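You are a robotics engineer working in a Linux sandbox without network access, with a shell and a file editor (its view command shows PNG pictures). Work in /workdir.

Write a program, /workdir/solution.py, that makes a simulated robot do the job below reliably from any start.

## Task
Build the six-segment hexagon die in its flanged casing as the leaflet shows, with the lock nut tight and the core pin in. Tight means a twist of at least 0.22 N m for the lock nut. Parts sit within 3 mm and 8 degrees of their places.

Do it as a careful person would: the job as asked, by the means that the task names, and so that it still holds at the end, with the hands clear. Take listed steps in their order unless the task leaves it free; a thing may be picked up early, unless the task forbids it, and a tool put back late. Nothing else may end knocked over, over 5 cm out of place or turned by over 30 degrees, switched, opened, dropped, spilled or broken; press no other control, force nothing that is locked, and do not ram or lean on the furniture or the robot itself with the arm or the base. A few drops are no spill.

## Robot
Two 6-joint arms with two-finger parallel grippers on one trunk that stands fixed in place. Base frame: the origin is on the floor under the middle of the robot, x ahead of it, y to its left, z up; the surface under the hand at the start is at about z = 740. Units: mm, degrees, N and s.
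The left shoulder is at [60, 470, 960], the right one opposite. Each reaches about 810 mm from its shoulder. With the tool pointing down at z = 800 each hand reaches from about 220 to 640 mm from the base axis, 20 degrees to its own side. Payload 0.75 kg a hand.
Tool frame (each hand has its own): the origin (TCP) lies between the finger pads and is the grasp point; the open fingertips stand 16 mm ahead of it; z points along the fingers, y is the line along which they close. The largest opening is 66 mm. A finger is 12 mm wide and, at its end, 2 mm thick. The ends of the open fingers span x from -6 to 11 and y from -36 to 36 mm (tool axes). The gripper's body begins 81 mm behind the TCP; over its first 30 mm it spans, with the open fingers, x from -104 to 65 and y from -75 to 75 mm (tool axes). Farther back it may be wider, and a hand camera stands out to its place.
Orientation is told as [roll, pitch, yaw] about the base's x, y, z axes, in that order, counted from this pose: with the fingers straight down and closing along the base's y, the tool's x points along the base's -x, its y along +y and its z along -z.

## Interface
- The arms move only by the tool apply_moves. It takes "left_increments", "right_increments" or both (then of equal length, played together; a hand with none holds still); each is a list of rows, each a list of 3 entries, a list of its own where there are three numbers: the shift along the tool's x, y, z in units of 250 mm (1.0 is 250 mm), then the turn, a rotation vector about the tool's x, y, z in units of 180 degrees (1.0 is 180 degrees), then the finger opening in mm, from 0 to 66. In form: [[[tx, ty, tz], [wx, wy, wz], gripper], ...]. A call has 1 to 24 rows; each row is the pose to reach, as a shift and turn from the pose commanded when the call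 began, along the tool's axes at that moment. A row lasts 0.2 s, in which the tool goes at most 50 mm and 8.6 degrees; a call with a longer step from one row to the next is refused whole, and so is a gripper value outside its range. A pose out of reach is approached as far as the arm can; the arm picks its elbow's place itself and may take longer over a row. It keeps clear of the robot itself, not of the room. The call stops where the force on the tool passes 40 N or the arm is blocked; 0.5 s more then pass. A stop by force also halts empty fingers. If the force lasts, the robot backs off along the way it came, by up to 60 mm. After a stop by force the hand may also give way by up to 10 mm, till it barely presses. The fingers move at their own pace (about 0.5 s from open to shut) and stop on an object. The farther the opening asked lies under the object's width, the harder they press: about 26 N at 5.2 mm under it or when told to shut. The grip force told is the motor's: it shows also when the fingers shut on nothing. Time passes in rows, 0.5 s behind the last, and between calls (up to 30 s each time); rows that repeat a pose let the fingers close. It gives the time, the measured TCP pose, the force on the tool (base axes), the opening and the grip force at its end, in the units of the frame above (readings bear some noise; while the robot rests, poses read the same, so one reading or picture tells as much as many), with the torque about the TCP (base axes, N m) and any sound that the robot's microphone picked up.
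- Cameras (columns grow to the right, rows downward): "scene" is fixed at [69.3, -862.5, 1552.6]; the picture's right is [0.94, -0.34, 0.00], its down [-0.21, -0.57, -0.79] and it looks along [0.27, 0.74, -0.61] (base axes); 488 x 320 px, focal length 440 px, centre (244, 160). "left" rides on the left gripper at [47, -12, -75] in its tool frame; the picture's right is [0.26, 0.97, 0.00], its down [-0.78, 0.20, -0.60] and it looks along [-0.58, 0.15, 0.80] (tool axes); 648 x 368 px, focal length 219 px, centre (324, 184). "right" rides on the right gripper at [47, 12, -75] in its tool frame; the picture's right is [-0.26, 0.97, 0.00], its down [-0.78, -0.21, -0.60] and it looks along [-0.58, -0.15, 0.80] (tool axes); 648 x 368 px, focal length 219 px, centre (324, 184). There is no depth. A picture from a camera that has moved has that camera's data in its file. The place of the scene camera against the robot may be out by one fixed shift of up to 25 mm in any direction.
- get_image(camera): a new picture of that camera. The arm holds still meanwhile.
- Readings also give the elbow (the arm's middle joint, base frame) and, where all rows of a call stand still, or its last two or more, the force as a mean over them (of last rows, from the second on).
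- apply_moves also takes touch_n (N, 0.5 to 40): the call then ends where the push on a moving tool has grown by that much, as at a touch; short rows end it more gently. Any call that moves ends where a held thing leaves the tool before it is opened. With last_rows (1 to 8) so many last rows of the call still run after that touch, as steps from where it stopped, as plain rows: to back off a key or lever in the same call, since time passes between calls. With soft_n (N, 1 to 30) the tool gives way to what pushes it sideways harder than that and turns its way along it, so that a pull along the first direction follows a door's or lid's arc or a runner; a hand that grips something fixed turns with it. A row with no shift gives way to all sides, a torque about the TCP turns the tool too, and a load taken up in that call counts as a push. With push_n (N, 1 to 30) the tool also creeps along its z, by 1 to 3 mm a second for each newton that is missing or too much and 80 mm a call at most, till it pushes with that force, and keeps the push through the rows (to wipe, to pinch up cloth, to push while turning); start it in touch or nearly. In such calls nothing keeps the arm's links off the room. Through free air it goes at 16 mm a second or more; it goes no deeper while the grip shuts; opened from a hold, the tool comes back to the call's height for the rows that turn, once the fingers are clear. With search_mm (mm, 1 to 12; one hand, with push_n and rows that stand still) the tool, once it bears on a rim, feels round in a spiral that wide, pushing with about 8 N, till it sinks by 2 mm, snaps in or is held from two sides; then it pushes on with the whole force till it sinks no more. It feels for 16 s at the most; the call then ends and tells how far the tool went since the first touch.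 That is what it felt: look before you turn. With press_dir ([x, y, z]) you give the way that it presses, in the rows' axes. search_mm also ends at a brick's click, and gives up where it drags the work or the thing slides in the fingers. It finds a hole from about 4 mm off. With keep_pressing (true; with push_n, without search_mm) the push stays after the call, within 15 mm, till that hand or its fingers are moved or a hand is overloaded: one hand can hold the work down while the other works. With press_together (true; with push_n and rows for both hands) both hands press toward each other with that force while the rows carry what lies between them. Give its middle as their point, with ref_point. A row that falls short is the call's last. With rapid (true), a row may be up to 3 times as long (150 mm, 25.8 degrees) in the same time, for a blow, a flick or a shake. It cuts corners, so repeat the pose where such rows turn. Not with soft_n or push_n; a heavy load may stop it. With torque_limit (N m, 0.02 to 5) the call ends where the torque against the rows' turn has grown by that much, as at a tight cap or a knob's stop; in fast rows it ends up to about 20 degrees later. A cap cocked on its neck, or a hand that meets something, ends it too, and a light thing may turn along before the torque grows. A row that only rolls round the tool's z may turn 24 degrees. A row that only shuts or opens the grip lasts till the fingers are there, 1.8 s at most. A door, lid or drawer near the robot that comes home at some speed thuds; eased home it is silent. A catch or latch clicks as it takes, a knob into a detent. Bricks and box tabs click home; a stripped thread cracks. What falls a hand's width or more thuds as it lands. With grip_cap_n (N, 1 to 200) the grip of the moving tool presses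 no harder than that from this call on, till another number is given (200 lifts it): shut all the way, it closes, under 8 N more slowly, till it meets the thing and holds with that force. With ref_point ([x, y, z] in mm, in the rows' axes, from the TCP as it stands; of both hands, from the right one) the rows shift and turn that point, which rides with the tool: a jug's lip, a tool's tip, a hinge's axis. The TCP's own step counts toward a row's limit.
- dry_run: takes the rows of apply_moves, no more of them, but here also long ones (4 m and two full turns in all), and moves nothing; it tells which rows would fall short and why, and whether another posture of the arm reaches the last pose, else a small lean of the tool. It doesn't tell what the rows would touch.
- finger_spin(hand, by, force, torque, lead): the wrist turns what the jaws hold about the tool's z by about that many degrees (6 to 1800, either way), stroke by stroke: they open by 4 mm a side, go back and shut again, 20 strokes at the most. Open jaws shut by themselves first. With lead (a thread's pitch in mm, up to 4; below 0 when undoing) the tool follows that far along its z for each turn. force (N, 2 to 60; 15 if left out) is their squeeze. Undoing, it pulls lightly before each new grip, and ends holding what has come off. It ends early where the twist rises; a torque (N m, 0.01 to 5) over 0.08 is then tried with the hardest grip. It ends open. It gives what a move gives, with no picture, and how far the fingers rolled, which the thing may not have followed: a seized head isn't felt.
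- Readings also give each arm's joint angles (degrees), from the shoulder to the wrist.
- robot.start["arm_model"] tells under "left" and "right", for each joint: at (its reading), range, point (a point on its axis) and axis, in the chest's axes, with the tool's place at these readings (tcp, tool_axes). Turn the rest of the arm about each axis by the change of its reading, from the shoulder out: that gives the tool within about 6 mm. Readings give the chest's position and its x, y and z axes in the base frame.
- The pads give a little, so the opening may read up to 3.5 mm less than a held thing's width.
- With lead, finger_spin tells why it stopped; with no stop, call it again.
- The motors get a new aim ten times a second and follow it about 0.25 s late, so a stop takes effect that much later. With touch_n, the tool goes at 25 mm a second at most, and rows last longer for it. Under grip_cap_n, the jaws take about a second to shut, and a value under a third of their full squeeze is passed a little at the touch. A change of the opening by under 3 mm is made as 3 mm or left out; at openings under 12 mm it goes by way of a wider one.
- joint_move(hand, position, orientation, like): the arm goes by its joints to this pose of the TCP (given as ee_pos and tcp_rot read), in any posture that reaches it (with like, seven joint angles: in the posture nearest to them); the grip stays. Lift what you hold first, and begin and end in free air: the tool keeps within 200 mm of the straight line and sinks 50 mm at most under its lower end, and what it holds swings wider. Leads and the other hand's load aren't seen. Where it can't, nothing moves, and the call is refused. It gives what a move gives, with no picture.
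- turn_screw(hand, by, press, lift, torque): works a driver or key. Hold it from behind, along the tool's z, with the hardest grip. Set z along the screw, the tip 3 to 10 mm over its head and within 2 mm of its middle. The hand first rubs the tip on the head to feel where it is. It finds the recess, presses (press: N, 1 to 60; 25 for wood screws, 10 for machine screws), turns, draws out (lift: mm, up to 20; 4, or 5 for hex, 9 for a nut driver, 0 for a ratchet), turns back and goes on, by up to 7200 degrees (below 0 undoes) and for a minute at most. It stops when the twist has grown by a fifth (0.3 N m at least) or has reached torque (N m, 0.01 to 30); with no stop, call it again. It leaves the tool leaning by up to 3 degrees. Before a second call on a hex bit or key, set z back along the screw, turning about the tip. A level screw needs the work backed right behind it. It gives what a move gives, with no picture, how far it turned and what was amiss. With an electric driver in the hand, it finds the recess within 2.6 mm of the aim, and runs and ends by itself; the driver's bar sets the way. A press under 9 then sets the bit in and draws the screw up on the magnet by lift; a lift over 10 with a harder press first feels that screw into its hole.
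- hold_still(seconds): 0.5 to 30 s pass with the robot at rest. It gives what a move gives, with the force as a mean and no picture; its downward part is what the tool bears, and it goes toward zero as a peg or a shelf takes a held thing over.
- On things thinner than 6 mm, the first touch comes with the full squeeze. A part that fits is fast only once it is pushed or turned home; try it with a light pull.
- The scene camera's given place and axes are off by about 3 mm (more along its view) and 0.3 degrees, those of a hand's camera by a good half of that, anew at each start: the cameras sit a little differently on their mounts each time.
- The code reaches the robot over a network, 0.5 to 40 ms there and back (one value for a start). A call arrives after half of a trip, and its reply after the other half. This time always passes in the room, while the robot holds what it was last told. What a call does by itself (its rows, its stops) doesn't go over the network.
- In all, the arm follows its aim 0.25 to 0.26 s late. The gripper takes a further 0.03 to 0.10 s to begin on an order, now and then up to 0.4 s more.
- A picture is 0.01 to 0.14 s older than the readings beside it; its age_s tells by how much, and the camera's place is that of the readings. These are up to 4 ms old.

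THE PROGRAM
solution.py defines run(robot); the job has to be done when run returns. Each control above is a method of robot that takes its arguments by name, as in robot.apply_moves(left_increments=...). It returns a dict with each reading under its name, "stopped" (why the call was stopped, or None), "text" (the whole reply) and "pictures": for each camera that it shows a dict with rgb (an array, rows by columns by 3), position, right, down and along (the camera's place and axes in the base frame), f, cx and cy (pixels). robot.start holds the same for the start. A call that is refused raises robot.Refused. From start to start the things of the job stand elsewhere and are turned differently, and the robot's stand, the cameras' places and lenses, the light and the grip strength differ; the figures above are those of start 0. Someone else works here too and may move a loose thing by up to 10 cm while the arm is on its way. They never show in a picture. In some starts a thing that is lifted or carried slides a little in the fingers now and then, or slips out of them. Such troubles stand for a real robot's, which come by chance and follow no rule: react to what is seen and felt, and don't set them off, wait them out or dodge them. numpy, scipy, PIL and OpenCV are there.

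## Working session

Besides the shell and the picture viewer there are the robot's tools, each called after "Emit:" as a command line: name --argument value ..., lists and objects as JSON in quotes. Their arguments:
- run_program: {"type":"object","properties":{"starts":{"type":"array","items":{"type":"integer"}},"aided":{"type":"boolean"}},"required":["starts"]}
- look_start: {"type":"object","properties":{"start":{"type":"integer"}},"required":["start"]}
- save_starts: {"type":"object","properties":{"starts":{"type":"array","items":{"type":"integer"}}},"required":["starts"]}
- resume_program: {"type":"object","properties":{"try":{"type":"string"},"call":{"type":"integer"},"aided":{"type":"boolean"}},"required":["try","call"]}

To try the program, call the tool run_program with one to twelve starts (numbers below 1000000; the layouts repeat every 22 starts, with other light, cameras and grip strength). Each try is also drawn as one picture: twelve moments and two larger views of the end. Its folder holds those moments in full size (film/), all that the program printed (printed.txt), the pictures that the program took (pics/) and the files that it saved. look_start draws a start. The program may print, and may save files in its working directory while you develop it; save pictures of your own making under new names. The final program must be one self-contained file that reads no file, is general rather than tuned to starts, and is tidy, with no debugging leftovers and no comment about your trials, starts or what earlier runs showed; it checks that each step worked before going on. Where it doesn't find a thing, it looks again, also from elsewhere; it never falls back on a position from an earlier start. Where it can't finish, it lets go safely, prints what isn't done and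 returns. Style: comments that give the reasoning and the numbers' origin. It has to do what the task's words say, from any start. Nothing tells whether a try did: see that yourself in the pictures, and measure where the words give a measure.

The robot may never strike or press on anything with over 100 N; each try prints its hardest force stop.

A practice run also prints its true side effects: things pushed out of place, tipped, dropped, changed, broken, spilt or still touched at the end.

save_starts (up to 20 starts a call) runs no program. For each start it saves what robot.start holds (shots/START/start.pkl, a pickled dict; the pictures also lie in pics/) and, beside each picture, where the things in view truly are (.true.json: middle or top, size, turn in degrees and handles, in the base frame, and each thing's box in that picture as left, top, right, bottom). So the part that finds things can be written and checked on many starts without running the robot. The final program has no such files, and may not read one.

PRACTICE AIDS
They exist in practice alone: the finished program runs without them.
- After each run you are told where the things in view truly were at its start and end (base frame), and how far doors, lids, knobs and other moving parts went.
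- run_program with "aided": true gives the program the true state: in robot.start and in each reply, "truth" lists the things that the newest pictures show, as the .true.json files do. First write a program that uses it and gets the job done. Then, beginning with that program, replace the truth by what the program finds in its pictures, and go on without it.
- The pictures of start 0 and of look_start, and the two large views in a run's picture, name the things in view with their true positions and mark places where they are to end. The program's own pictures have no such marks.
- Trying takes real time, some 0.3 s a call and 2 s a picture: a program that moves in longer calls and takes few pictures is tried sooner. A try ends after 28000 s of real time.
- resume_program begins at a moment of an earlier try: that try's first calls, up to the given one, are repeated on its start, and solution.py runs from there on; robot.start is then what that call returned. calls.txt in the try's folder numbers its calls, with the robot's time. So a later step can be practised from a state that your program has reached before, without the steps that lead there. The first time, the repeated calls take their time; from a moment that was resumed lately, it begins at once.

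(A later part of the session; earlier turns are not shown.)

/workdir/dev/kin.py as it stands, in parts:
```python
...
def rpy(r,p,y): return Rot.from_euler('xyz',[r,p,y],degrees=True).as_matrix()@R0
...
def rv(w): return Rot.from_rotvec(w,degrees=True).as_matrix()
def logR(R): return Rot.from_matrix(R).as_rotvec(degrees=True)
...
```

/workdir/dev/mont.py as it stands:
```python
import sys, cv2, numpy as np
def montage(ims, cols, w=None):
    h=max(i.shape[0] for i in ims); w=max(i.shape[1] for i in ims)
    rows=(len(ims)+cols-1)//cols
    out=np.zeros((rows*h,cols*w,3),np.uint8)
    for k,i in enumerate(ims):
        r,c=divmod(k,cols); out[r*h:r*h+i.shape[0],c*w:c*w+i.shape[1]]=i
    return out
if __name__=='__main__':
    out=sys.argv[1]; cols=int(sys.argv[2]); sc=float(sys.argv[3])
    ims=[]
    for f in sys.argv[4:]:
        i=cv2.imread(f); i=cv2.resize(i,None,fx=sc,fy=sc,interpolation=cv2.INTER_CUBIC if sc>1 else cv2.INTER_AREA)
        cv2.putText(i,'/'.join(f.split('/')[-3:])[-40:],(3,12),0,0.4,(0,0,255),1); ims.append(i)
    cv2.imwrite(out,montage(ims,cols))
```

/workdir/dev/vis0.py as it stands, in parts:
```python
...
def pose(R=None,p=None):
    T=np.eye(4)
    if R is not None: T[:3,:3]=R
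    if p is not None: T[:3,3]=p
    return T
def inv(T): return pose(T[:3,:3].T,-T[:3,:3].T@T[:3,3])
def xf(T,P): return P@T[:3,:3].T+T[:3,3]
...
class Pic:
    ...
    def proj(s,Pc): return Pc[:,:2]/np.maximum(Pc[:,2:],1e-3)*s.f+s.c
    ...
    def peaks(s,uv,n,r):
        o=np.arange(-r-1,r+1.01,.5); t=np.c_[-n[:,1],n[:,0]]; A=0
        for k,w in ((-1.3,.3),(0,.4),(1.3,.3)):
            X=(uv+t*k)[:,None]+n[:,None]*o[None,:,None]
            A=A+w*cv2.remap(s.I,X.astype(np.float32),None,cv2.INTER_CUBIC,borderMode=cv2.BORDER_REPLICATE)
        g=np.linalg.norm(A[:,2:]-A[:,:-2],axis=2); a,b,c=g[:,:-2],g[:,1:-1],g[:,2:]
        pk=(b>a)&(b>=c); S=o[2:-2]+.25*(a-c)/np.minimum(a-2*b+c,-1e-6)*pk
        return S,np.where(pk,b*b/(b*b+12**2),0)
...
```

View /workdir/v/a.png

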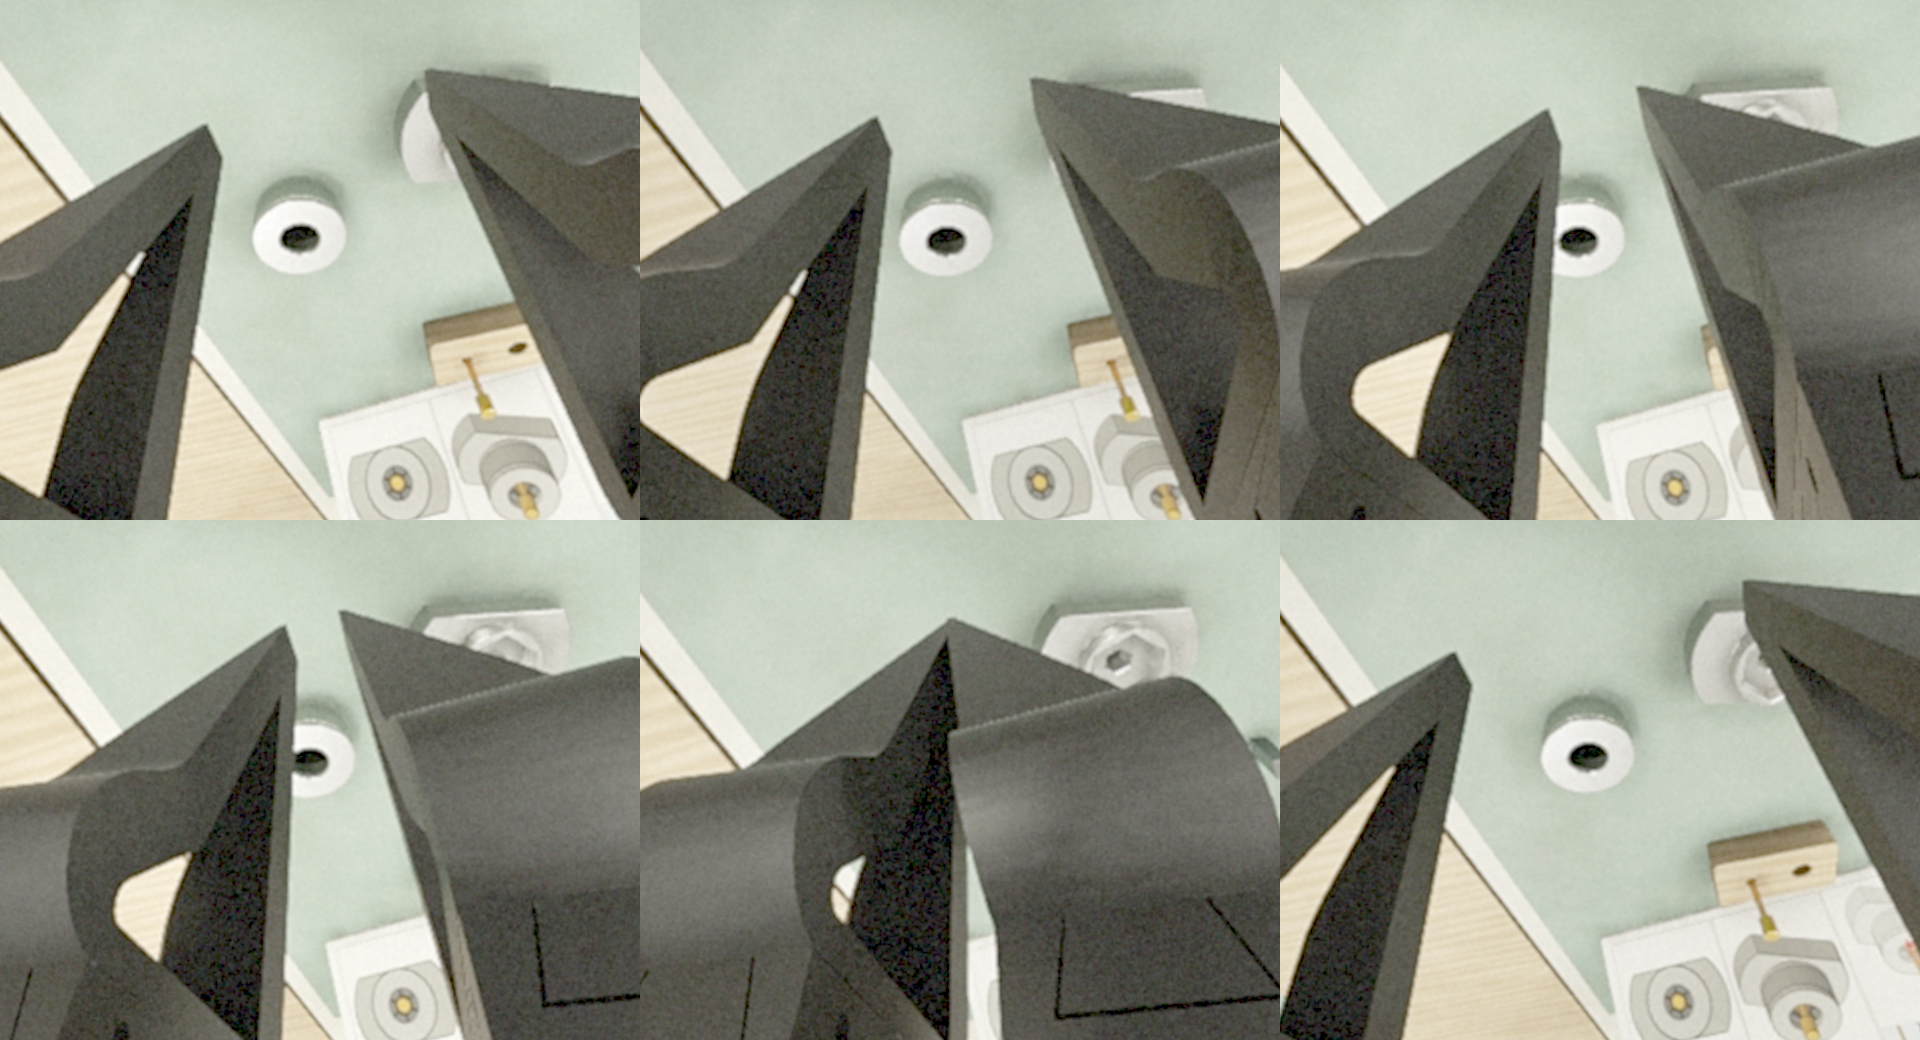

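```bash
cd /workdir; cat > dev/an8.py <<'E'
import pickle,sys,json; sys.path.insert(0,'/workdir/dev')
from vis0 import *
from mont import montage
from scipy.optimize import least_squares
np.set_printoptions(precision=2,suppress=True,linewidth=200)
sets=[]
def item(d,r,n):
    pic=Pic(d); pic.I=cv2.GaussianBlur(pic.rgb.astype(np.float32),(0,0),.6); Tt=pose(rpy(*r[n+'_tcp_rot']),r[n+'_ee_pos']); return [pic,inv(Tt)@pic.T,r[n+'_opening']]
for s in range(22):
    st=pickle.load(open(f'/workdir/shots/{s}/start.pkl','rb'))
    for n in ('left','right'): sets.append((n,[item(st['pictures'][n],st,n)]))
for n in ('left','right'):
    Ms=np.array([s[1][0][1] for s in sets if s[0]==n]); print(n,Ms[:,:3,3].mean(0),Ms[:,:3,3].std(0),np.array([logR(m[:3,:3]@Ms[0,:3,:3].T) for m in Ms]).std(0)); print(np.array2string(Ms[:,:3,:3].mean(0).T,precision=4))
    M=pose(Rot.from_matrix(Ms[:,:3,:3]).mean().as_matrix(),Ms[:,:3,3].mean(0))
    if n=='left': ML=M
    else: MR=M
for run in (14,36):
    st,LOG=pickle.load(open(f'/workdir/runs/006_start{run}/log.pkl','rb'))
    sets.append(('right',[item(l[3],l[4],'right') for l in LOG if l[0]=='pic' and l[1]=='right' and l[2][0]=='g' and l[2]!='g0']))
def pts(f,op):
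    xa,xb,zt,s1,s2,s3,t0,y0,s4=f; P=[];T=[]
    for sg in (1,-1):
        for a,b,n in (([xa,0,zt],[xb,0,zt],6),([xb,0,zt],[xb-s1*60,0,zt-60],24),([xa,t0,zt],[xa+s2*25,t0+s3*25,zt-25],24)):
            a=np.array(a,float);b=np.array(b,float); t=np.linspace(0,1,n+2)[1:-1,None]; p=a+t*(b-a)+[0,op/2+y0,0]
            P.append(p*[1,sg,1]); T.append(np.tile((b-a)*[1,sg,1],(n,1)))
    return np.concatenate(P),np.concatenate(T)
f=np.array([6.7,-2.8,13.4,.1,.5,.4,1,0,0]); X=np.zeros((len(sets),6))
def pr(it,n,f,x):
    P,T=pts(f,it[2]); C=inv((ML if n=='left' else MR)@pose(rv(x[3:]),x[:3])); uv=it[0].proj(xf(C,P)); d=it[0].proj(xf(C,P+.001*T))-uv; d/=np.linalg.norm(d,axis=1)[:,None]
    return uv,np.c_[d[:,1],-d[:,0]]
for r in (25,18,12,8,5,3,2,2):
    obs=[]
    for (n,its),x in zip(sets,X):
        o=[]
        for it in its:
            uv,N=pr(it,n,f,x); S,W=it[0].peaks(uv,N,r); j=W.argmax(1); o.append((uv+N*S[np.arange(len(j)),j][:,None],N,W.max(1)))
        obs.append(o)
    def rs(i,f,x): return np.concatenate([((pr(it,sets[i][0],f,x)[0]-m)*N).sum(1)*w for it,(m,N,w) in zip(sets[i][1],obs[i])])
    NP=9+6*len(sets); H=np.diag(np.r_[np.full(9,1e-3),np.tile([.02,.02,.02,2,2,2],len(sets))]); b=-H@np.r_[np.zeros(9),X.ravel()]
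    for i in range(len(sets)):
        v=np.r_[f,X[i]]; e=rs(i,f,X[i]); J=np.array([(rs(i,(v+d)[:9],(v+d)[9:])-e)/1e-4 for d in np.eye(15)*1e-4]).T; w=1/(1+(e/(r/3))**2)*.2
        c=np.r_[0:9,9+6*i:15+6*i]; H[np.ix_(c,c)]+=(J.T*w)@J; b[c]-=(J.T*w)@e
    d=np.linalg.solve(H,b); f+=d[:9]; X+=d[9:].reshape(-1,6)
    print(r,f,np.median(np.abs(np.concatenate([rs(i,f,X[i]) for i in range(len(sets))]))))
print(X.mean(0),X.std(0)); print(X[[29,-2,-1]])
ims=[]
for i,k in ((-2,0),(-2,3),(0,0)):
    it=sets[i][1][k]; uv,N=pr(it,sets[i][0],f,X[i]); im=cv2.resize((255*(it[0].rgb[90:330,180:480,::-1]/255)**.5).astype(np.uint8),None,fx=2,fy=2)
    for u in uv: cv2.circle(im,(int((u[0]-180+.25)*2),int((u[1]-90+.25)*2)),1,(0,0,255),-1)
    ims.append(im)
cv2.imwrite('/workdir/v/a.png',montage(ims,3))
E
time python3 dev/an8.py
```

```text
left [ 47.23 -12.68 -75.13] [0.57 0.72 0.2 ] [0.06 0.04 0.06]
[[ 0.2561  0.9667  0.0001]
 [-0.7755  0.2055 -0.597 ]
 [-0.5771  0.1528  0.8023]]
right [ 47.04  12.62 -74.2 ] [0.25 0.38 0.21] [0.07 0.05 0.06]
[[-0.2556  0.9668  0.0001]
 [-0.7757 -0.205  -0.5969]
 [-0.577  -0.1526  0.8023]]
25 [ 5.36 -4.94 22.13  0.16  0.2   0.37 -8.66  1.95  0.  ] 0.9331452137439791
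18 [  9.26  -4.97  23.86   0.17   0.13   1.14 -21.01   2.33   0.  ] 0.6447903660292698
12 [ 10.96  -4.84  23.62   0.17   0.09   1.26 -26.81   2.29   0.  ] 0.43901413639435244
8 [ 10.25  -4.76  23.57   0.17   0.12   1.11 -23.26   2.27   0.  ] 0.3799164585229988
5 [ 11.13  -4.66  23.38   0.17   0.06   1.37 -26.04   2.21   0.  ] 0.30404641843071434
3 [ 11.03  -4.58  23.21   0.17   0.06   1.26 -23.72   2.18   0.  ] 0.2615913410004914
2 [ 10.56  -4.55  23.14   0.17   0.09   1.1  -20.49   2.19   0.  ] 0.23022658846829214
2 [  9.4   -4.54  23.13   0.17   0.14   0.82 -14.53   2.21   0.  ] 0.2265887163595486
[0.05 0.21 0.16 0.25 0.02 0.05] [1.47 1.33 1.53 0.1  0.62 0.74]
[[-1.47 -1.57 -0.09  0.32  0.68  0.64]
 [-1.05 -0.61 -0.49  0.66  0.44  0.73]
 [ 0.06  3.22 -0.88  0.65  0.51  0.72]]
real	0m3.393s
user	0m3.139s
sys	0m0.410s
```

View /workdir/v/a.png

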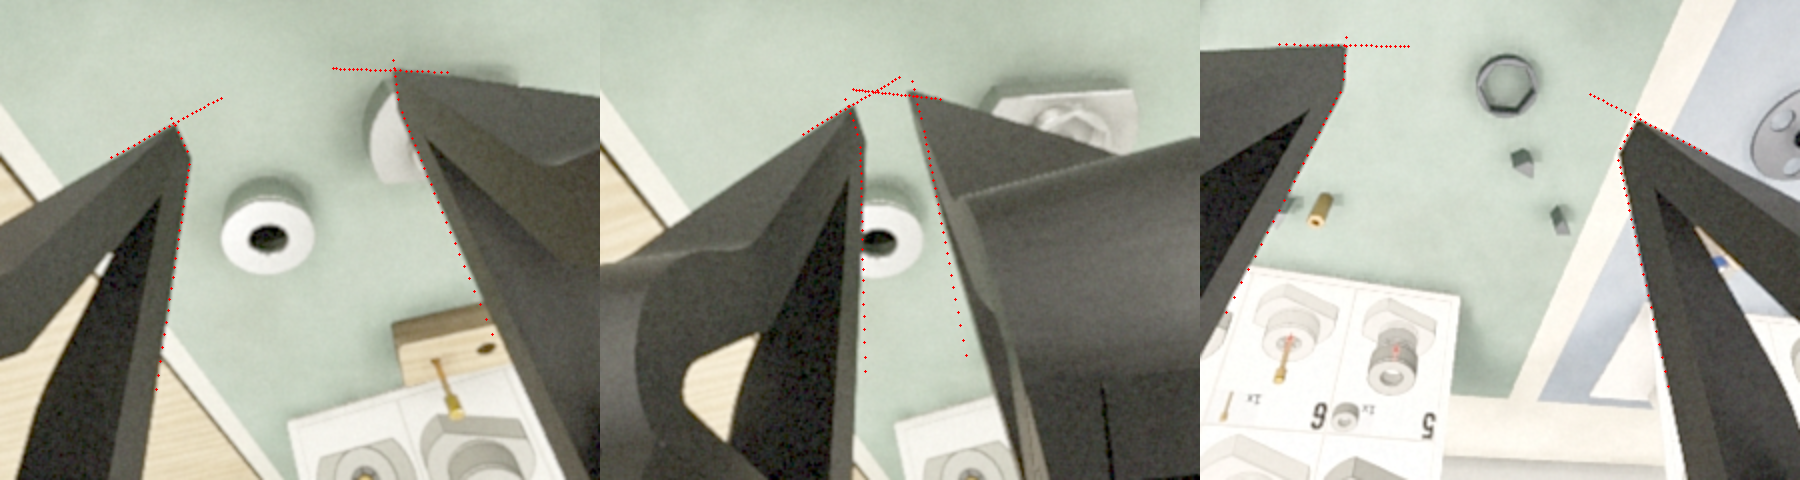

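```bash
cd /workdir; cat > dev/an9.py <<'E'
import pickle,sys,json; sys.path.insert(0,'/workdir/dev')
from vis0 import *
np.set_printoptions(precision=2,suppress=True,linewidth=200)
st,LOG=pickle.load(open('/workdir/runs/006_start14/log.pkl','rb'))
ls={l[2]:l for l in LOG if l[0]=='pic' and l[1]=='right' and l[2][0]=='g'}
MR=pose(Rot.from_matrix(np.array([[-0.2556,0.9668,0.0001],[-0.7757,-0.205,-0.5969],[-0.577,-0.1526,0.8023]]).T).as_matrix(),[47.04,12.62,-74.2])
# hand-read from the montage: tile origin, A, B, point on e2, point on e3
man={-1:{'g50':((0,0),(207,124),(222,158),(172,500),(20,232)),'g35':((640,0),(877,117),(891,151),(853,500),(700,225)),'g20':((1280,0),(1548,109),(1560,143),(1541,500),(1380,222)),'g12':((0,520),(285,625),(297,659),(282,1020),(120,735)),'g66':((1280,520),(1454,653),(1471,687),(1405,1020),(1300,735))},
 1:{'g50':((0,0),(425,69),(429,104),(570,380),(630,98)),'g35':((640,0),(1030,78),(1036,112),(1170,450),(1270,125)),'g20':((1280,0),(1636,86),(1643,120),(1745,450),(1860,146)),'g12':((0,520),(339,609),(347,643),(430,970),(530,670)),'g66':((1280,520),(1744,580),(1747,614),(1900,900),(1910,595))}}
for sg in (-1,1):
    planes={0:[],1:[],2:[]}
    for tag,(o,*p) in man[sg].items():
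        l=ls[tag]; pic=Pic(l[3]); pic.I=cv2.GaussianBlur(pic.rgb.astype(np.float32),(0,0),.6); op=l[4]['right_opening']
        A,B,E2,E3=[(np.array(q)-o)/2+[164,90] for q in p]
        for k,(a,b) in enumerate(((A,B),(B,E2),(A,E3))):
            u=np.linspace(.15,.85,30)[:,None]; uv=a+u*(b-a); t=(b-a)/np.linalg.norm(b-a); n=np.array([t[1],-t[0]])
            S,W=pic.peaks(uv,np.tile(n,(30,1)),2); m=uv+n*S[np.arange(30),W.argmax(1)][:,None]
            rays=np.c_[(m-pic.c)/pic.f,np.ones(30)]@MR[:3,:3].T; nn=np.linalg.svd(rays)[2][2]
            planes[k].append((nn,nn@(MR[:3,3]-[0,sg*op/2,0])))
    def pt(ks):
        N=np.array([p[0] for k in ks for p in planes[k]]); d=np.array([p[1] for k in ks for p in planes[k]]); x=np.linalg.lstsq(N,d,rcond=None)[0]; return x,np.abs(N@x-d).max().round(2)
    def di(k):
        v=np.linalg.svd(np.array([p[0] for p in planes[k]]))[2][2]; return v/-v[2]
    print(sg,'A',pt((0,2)),'B',pt((0,1)),'e2',di(1),'e3',di(2))
E
python3 dev/an9.py
```

```text
-1 A (array([ 7.03, -0.03, 16.08]), np.float64(0.42)) B (array([-3.1 ,  0.06, 15.72]), np.float64(0.11)) e2 [-0.37 -0.11 -1.  ] e3 [ 0.24 -0.31 -1.  ]
1 A (array([ 6.85,  0.22, 17.16]), np.float64(0.21)) B (array([-0.7 ,  0.14, 16.47]), np.float64(0.91)) e2 [-0.24  0.07 -1.  ] e3 [ 0.19  0.46 -1.  ]
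```

```bash
cd /workdir; grep -ho '{"name": "leaflet[^}]*}' shots/*/pics/000_scene.true.json | cut -c1-150; mkdir -p src
cat > src/10_base.py <<'E'
"""Builds the six-segment hexagon die: casing, ejector, segments, clamp ring, lock nut, core pin.

Units are mm and degrees; poses are 4 x 4 matrices, in the base frame unless said otherwise.
"""
import cv2
import numpy as np
from scipy.optimize import least_squares
from scipy.spatial.transform import Rotation

TABLE = 740.0                       # height of the bench, from the robot's description
UP = np.array([0.0, 0.0, 1.0])
DOWN = np.diag([-1.0, 1.0, -1.0])   # the tool's axes at roll = pitch = yaw = 0
RAD = np.pi / 180
norm = np.linalg.norm


class Trouble(Exception):
    """A step did not work; the caller may try it again."""


class Lost(Trouble):
    """The part has left the fingers."""


# ---------------------------------------------------------------------------- geometry

def rot(vector):
    return Rotation.from_rotvec(np.asarray(vector, float) * RAD).as_matrix()


def rotvec(R):
    return Rotation.from_matrix(R).as_rotvec() / RAD


def about(axis, angle):
    """Turn about the x, y or z axis (0, 1, 2)."""
    c, s = np.cos(angle * RAD), np.sin(angle * RAD)
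    i, j = (axis + 1) % 3, (axis + 2) % 3
    R = np.eye(3)
    R[i, i], R[i, j], R[j, i], R[j, j] = c, -s, s, c
    return R


def pose(p=(0, 0, 0), R=None):
    T = np.eye(4)
    T[:3, 3] = p
    if R is not None:
        T[:3, :3] = R
    return T


def inverse(T):
    return pose(-T[:3, :3].T @ T[:3, 3], T[:3, :3].T)


def apply(T, points):
    return np.asarray(points, float) @ T[:3, :3].T + T[:3, 3]


def step_pose(x):
    """The pose of a shift x[:3] and a rotation vector x[3:]."""
    return pose(x[:3], rot(x[3:]))


def pose_step(T):
    return np.r_[T[:3, 3], rotvec(T[:3, :3])]


def raised(T, height):
    return pose(height * UP) @ T


def wrap(angle, period=360.0):
    return (angle + period / 2) % period - period / 2


def heading(vector):
    return np.arctan2(vector[1], vector[0]) / RAD


def tool_axes(yaw, lean=0.0):
    """Fingers down and turned by yaw; lean swings them about their closing line, ahead if positive."""
    return about(2, yaw) @ about(1, -lean) @ DOWN


E
cat > src/20_arm.py <<'E'
# ---------------------------------------------------------------------------- the arms

LINK_TO_TOOL = np.array([[0.0, 0, 1], [0, 1, 0], [-1, 0, 0]])
UPPER_ARM_KINK = 11.31              # the elbow stands 60 mm ahead of the 300 mm upper arm
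# How far the true arm may differ from its readings (one standard deviation): six joint offsets,
# the shoulder's shift and tilt, two link lengths, the droop of three joints per metre of lever,
# and the hand's shift and turn.
ARM_SPREAD = np.array([2, 2, 2, 4, 3, 2, 6, 6, 6, .4, .4, 2, 2, 1.5, 1.5, 1, 2, 2, 2, .3, .3, .3])


class Arm:
    """One arm: its kinematics, what has been learned about their errors, and its moves.

    Joint friction acts as a dead band: a joint comes to rest `slack` short of its aim, around
    a `sag` that gravity sets. Every aim is corrected for both.
    """

    def __init__(self, robot, name):
        self.robot, self.name = robot, name
        self.side = 1 if name == "left" else -1
        model = robot.start["arm_model"][name]
        points = np.array(model["point"])
        self.shoulder = points[1] + robot.start["chest position"]
        self.links = (norm(points[3] - points[1]), norm(points[5] - points[3]),
                      norm(model["tcp"] - points[5]))
        self.limits = np.array(model["range"])[[0, 1, 3, 4, 5, 6]]
        self.errors = np.zeros(len(ARM_SPREAD))
        self.slack = np.array([.2, .6, .4, .15, .15, .35])
        self.sag = np.zeros(6)
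        self.grip = 66.0
        self.q = np.array(model["at"])[[0, 1, 3, 4, 5, 6]] * [-self.side, 1, 1, -self.side, 1, -self.side]
        self.read(robot.start)
        self.aim = self.q.copy()
        camera = robot.start["pictures"][name]
        self.mount = inverse(self.forward(self.q)) @ camera_pose(camera)

    # -- kinematics; the left arm's mirrored joints are counted like the right arm's

    def forward(self, q, stretch=(0, 0)):
        upper, fore, hand = self.links
        a, b = (q[1] + UPPER_ARM_KINK) * RAD, (q[1] + q[2]) * RAD
        upper, fore = upper + stretch[0], fore + stretch[1]
        waist = about(2, q[0])
        wrist = waist @ [upper * np.sin(a) + fore * np.sin(b), 0, upper * np.cos(a) + fore * np.cos(b)]
        R = waist @ about(1, q[1] + q[2] - 90) @ about(0, q[3]) @ about(1, q[4]) @ about(0, q[5])
        return pose(self.shoulder + wrist + hand * R[:, 0], R @ LINK_TO_TOOL)

    def stretch(self, T):
        """Distance from the shoulder to the wrist."""
        return norm(T[:3, 3] - self.links[2] * T[:3, 2] - self.shoulder)

    def solve(self, T):
        """Joint angles for a pose, elbow up; beyond reach the arm just points there."""
        upper, fore, hand = self.links
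        w = T[:3, 3] - hand * T[:3, 2] - self.shoulder
        bend = np.arccos(np.clip((w @ w - upper ** 2 - fore ** 2) / (2 * upper * fore), -1, 1))
        a = np.arctan2(norm(w[:2]), w[2]) - np.arctan2(fore * np.sin(bend), upper + fore * np.cos(bend))
        q = [heading(w), a / RAD - UPPER_ARM_KINK, bend / RAD + UPPER_ARM_KINK]
        R = (about(2, q[0]) @ about(1, q[1] + q[2] - 90)).T @ T[:3, :3] @ LINK_TO_TOOL.T
        return np.array(q + [np.arctan2(R[1, 0], -R[2, 0]) / RAD, np.arccos(np.clip(R[0, 0], -1, 1)) / RAD,
                             np.arctan2(R[0, 1], R[0, 2]) / RAD])

    def true_pose(self, q=None, errors=None):
        """Where the tool truly is at these joint readings."""
        q = self.q if q is None else q
        e = self.errors if errors is None else errors
        lever = np.sin(np.array([q[1] + UPPER_ARM_KINK, q[1] + q[2], q[1] + q[2] + q[4]]) * RAD) * self.links
        bent = q + e[:6]
        bent[[1, 2, 4]] += e[13:16] * np.cumsum(lever[::-1])[::-1] / 1000
        T = self.forward(bent, e[11:13])
        tilt = about(0, e[9]) @ about(1, e[10])
        T = pose(self.shoulder + e[6:9] + tilt @ (T[:3, 3] - self.shoulder), tilt @ T[:3, :3])
        return T @ pose(e[16:19], about(0, e[19]) @ about(1, e[20]) @ about(2, e[21]))

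    def joints_for(self, T):
        """The readings at which the tool truly is at T, or None if the arm can't work there."""
        asked = T
        for _ in range(6):
            q = self.solve(asked)
            # The last 12 mm of reach are left for the sag and the dead band.
            if self.stretch(asked) > self.links[0] + self.links[1] - (12 if _ else -15):
                return None
            asked = self.forward(q) @ inverse(self.true_pose(q)) @ T
        inside = np.all(q > self.limits[:, 0] + 5) and np.all(q < self.limits[:, 1] - [5, 2, 5, 5, 5, 5])
        return q if inside and q[4] > 12 else None

    # -- moves

    def read(self, reply):
        self.reply = reply
        R = Rotation.from_euler("xyz", reply[self.name + "_tcp_rot"], degrees=True).as_matrix() @ DOWN
        q = self.solve(pose(reply[self.name + "_ee_pos"], R))
        self.q = self.q + wrap(q - self.q)
        self.q[5] = -self.side * reply[self.name + "_joint angles"][6] + wrap(
            q[5] + self.side * reply[self.name + "_joint angles"][6])
        self.opening = reply[self.name + "_opening"]

    def resync(self):
        """Give the arm a known aim again, where it stands; needed after a call that changed the aim."""
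        self.aim = self.q - self.sag
        T = self.forward(self.aim)
        angles = Rotation.from_matrix(T[:3, :3] @ DOWN).as_euler("xyz", degrees=True)
        try:
            self.read(self.robot.joint_move(hand=self.name, position=T[:3, 3].tolist(), orientation=angles.tolist()))
        except self.robot.Refused:
            pass                    # The aim is then off by the dead band at most, which `sag` takes up.

    def send(self, aims, **options):
        """Play these joint aims, one to a row; a step too long for a row is split."""
        poses, last = [], self.aim
        for aim in aims:
            step = pose_step(inverse(self.forward(last)) @ self.forward(aim))
            n = int(max(norm(step[:3]) / 46, norm(step[3:]) / 8.2)) + 1
            poses += [self.forward(last + (aim - last) * (k + 1) / n) for k in range(n)]
            last = aim
        origin = self.forward(self.aim)
        for i in range(0, len(poses), 20):      # 20 rows turn by less than half a circle
            steps = [pose_step(inverse(origin) @ T) for T in poses[i:i + 20]]
            rows = [[(s[:3] / 250).tolist(), (s[3:] / 180).tolist(), float(self.grip)] for s in steps]
            reply = self.robot.apply_moves(**{self.name + "_increments": rows}, **options)
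            self.read(reply)
            origin = poses[i + len(rows) - 1]
            if reply["stopped"] or "short by" in reply["text"]:
                self.resync()
                raise Trouble("the %s arm's move ended early (%s)" % (self.name, reply["stopped"] or "fell short"))
        self.aim = last

    def follow(self, path, hold=1):
        """Lead the joints through these readings, each aim set beyond its dead band."""
        start, last, aims = self.q, self.q, []
        aim, way = self.aim, np.zeros(6)
        for q in path:
            moving = np.abs(q - last) > .01
            way = np.where(moving, np.sign(q - last), way)
            aim = np.where(moving, q - self.sag + way * self.slack, aim)
            last = np.where(moving, q, last)
            aims.append(aim)
        self.send(aims + [aim] * hold)
        slid = (np.abs(self.q - start) > .12) & (way != 0)
        self.sag = np.where(slid, self.q - self.aim + way * self.slack, self.sag)

    def move(self, T, speed=200.0):
        """Go straight to the true pose T, easing out so that the joints don't coast."""
        goal = self.joints_for(T)
        if goal is None:
            raise Trouble("out of the %s arm's reach" % self.name)
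        A, B = self.forward(self.q), self.forward(goal)
        swing = np.arccos(np.clip(A[:3, 2] @ B[:3, 2], -1, 1)) / RAD
        roll = abs((goal - self.q) @ [-1, 0, 0, 0, 0, 1])
        rows = max(norm(B[:3, 3] - A[:3, 3]) / (.2 * speed), np.hypot(swing, roll) / 7.5)
        n = 3
        while True:
            pace = np.minimum(np.minimum(.5 * np.arange(1, n + 1), .06 * np.arange(n, 0, -1) ** 2), 1)
            if pace.sum() >= rows:
                break
            n += 1
        path = []
        for f in np.cumsum(pace) / pace.sum():
            # The roll is led as a joint, so it never takes the way through its end stop.
            z = (1 - f) * A[:3, 2] + f * B[:3, 2]
            z /= norm(z)
            y = np.cross(z, [1, 0, 0]) if abs(z[0]) < .8 else np.cross(z, [0, 1, 0])
            y /= norm(y)
            q = self.solve(pose((1 - f) * A[:3, 3] + f * B[:3, 3], np.c_[np.cross(y, z), y, z]))
            q[5] = (1 - f) * self.q[5] + f * goal[5]
            path.append(q)
        self.follow(path)

    def settle(self, T, within=.3, tries=5):
        """Creep to T. The last millimetre is left to the wrist and the shoulder, which step finest."""
        for _ in range(tries):
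            now = self.true_pose()
            miss = np.r_[T[:3, 3] - now[:3, 3], rotvec(T[:3, :3] @ now[:3, :3].T)]
            if norm(miss[:2]) < within and abs(miss[2]) < 1.5 * within and norm(miss[3:]) < .4 + within:
                return
            J = np.array([pose_step(pose(-now[:3, 3]) @ self.true_pose(self.q + d) @ inverse(now) @ pose(now[:3, 3]))
                          for d in np.eye(6) * .1]).T / .1
            step = np.linalg.solve(J, miss)
            few = np.zeros(6)
            few[[1, 3, 4, 5]] = np.linalg.solve(J[np.ix_([0, 1, 2, 5], [1, 3, 4, 5])], miss[[0, 1, 2, 5]])
            if norm((miss - J @ few)[3:]) < .35 + within / 2:
                step = few
            step[np.abs(step) < [.02, .025, .04, .035, .035, .15]] = 0
            self.follow([self.q + step * f for f in (.3, .7, 1)])

    def feel_friction(self):
        """Rock all joints slowly to and fro: where they lag behind tells their dead band and sag."""
        centre, lag = self.aim, []
        for start, end in ((0, -1.6), (-1.6, 1.6), (1.6, -1.6)):
            self.send([centre + start + (end - start) * f for f in (.25, .5, .7, .82, .91, .97, 1, 1)])
            lag.append(self.q - self.aim)
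        self.slack = np.clip((lag[2] - lag[1]) / 2, .03, 1.3)
        self.sag = (lag[2] + lag[1]) / 2

    def fingers(self, opening):
        self.grip = opening
        self.send([self.aim] * 4)


def camera_pose(picture):
    axes = np.c_[picture["right"], picture["down"], picture["along"]]
    return pose(picture["position"], Rotation.from_matrix(axes).as_matrix())


E
cat > dev/exp1.py <<'E'
import pickle
def run(robot):
    arms=[Arm(robot,'left'),Arm(robot,'right')]; LOG=[]; out=open('log.txt','w')
    np.set_printoptions(precision=2,suppress=True,linewidth=200)
    def pic(a,tag):
        r=robot.get_image(camera=a.name); LOG.append((a.name,tag,r['pictures'][a.name],a.q.copy(),a.opening))
    park=lambda a: a.move(pose([260,a.side*430,1000],tool_axes(0)))
    for a in arms:
        a.resync(); park(a)
    for a in arms:
        s=a.side
        for i,(x,y,z,yaw,lean) in enumerate([(290,230,950,0,-5),(390,220,950,0,0),(490,170,940,0,12),(440,260,930,80,0),(420,150,930,-80,0),(380,50,920,-70,8),(330,60,900,-20,5)]):
            a.move(pose([x,s*y,z],tool_axes(s*yaw,lean))); pic(a,'survey')
        a.move(pose([330,0,850],tool_axes(-s*40))); a.feel_friction(); print(a.name,'slack',a.slack,'sag',a.sag,file=out)
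        if robot.start['pictures']['scene']['position'][1]<0:
            rng=np.random.default_rng(0)
            for i in range(12):
                T=pose(np.array([330,0,850])+rng.normal(size=3)*(1 if i%3 else 8),tool_axes(-s*40)); 
                if i%3==0: a.move(T)
                E=[]
                for k in range(5):
                    E.append((a.true_pose()[:3,3]-T[:3,3])); c=a.reply['clock']; a.settle(T,tries=1)
                    if a.reply['clock']==c: break
                print(i,*E,rotvec(a.true_pose()[:3,:3]@T[:3,:3].T),file=out)
        park(a)
    st={k:v for k,v in robot.start.items()}
    pickle.dump((st,LOG),open('log.pkl','wb'))
E
cat src/10_base.py src/20_arm.py dev/exp1.py > solution.py; python3 - <<'E'
import pickle,sys; sys.path.insert(0,'/workdir')
from solution import *
np.set_printoptions(precision=2,suppress=True,linewidth=200)
class R: start=pickle.load(open('/workdir/shots/0/start.pkl','rb'))
for n in ('left','right'):
    a=Arm(R,n); print(a.q,R.start[n+'_joint angles'],a.links,a.shoulder,a.mount[:3,3]); s=a.side
    for i,(x,y,z,yaw,lean) in enumerate([(260,430,1000,0,0),(290,230,950,0,-5),(390,220,950,0,0),(490,170,940,0,12),(440,260,930,80,0),(420,150,930,-80,0),(380,50,920,-70,8),(330,60,900,-20,5),(330,0,850,-40,0)]):
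        T=pose([x,s*y,z],tool_axes(s*yaw,lean)); q=a.joints_for(T); print(q, None if q is None else norm(pose_step(inverse(T)@a.forward(q))).round(4))
E
```

```text
{"name": "leaflet", "centre": [728.0, 51.0, 873.0], "size": [420.0, 193.0, 265.0], "yaw": -94.0, "tilt": 0, "foot_top_z": [740.0, 1005.0], "box": [36,
{"name": "leaflet", "centre": [775.0, -38.0, 873.0], "size": [420.0, 193.0, 265.0], "yaw": -89.0, "tilt": 0, "foot_top_z": [740.0, 1005.0], "box": [68
[-51.45  14.3   81.46  -0.14  85.5  -51.23] [51.4, 14.4, 0.0, 81.3, 0.1, 85.6, 51.2] (np.float64(305.88594279567667), np.float64(300.01461631060573), np.float64(199.75132039613655)) [ 60.3 469.9 959.9] [ 48.14 -12.28 -75.36]
[-11.3  -28.78 128.75   0.    80.03 -11.3 ] 0.0
[-44.15   1.   110.47  -3.66  72.16 -42.92] 0.0
[-37.16  13.22  93.92   0.    72.86 -37.16] 0.0
[-37.69  28.63  72.72   7.81  69.28 -39.86] 0.0
[ -28.93   18.03   90.79    0.     71.18 -108.93] 0.0
[-41.65  27.01  76.51  -0.    76.48  38.35] 0.0
[-51.77  31.68  71.    -2.66  69.74  18.98] 0.0
[-57.91  27.87  81.19   3.33  67.02 -39.1 ] 0.0
[-60.15  44.55  61.28  -0.    74.17 -20.15] 0.0
[52.14 17.44 73.    0.01 90.84 51.84] [52.1, 17.5, 0.0, 72.9, 0.1, 90.8, 51.7] (np.float64(305.8250807242598), np.float64(299.99856666324257), np.float64(199.74856695355788)) [  60.3 -470.1  959.9] [ 46.77  12.25 -74.18]
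[ 11.35 -28.78 128.73  -0.    80.04  11.35] 0.0
[ 44.18   1.02 110.42   3.66  72.18  42.95] 0.0
[37.18 13.25 93.87  0.   72.88 37.18] 0.0
[37.71 28.67 72.65 -7.81 69.31 39.87] 0.0
[ 28.96  18.05  90.75  -0.    71.2  108.96] 0.0
[ 41.67  27.05  76.44  -0.    76.51 -38.33] 0.0
[ 51.79  31.72  70.91   2.66  69.78 -18.97] 0.0
[57.92 27.91 81.12 -3.33 67.05 39.11] 0.0
[60.16 44.6  61.18 -0.   74.22 20.16] 0.0
```

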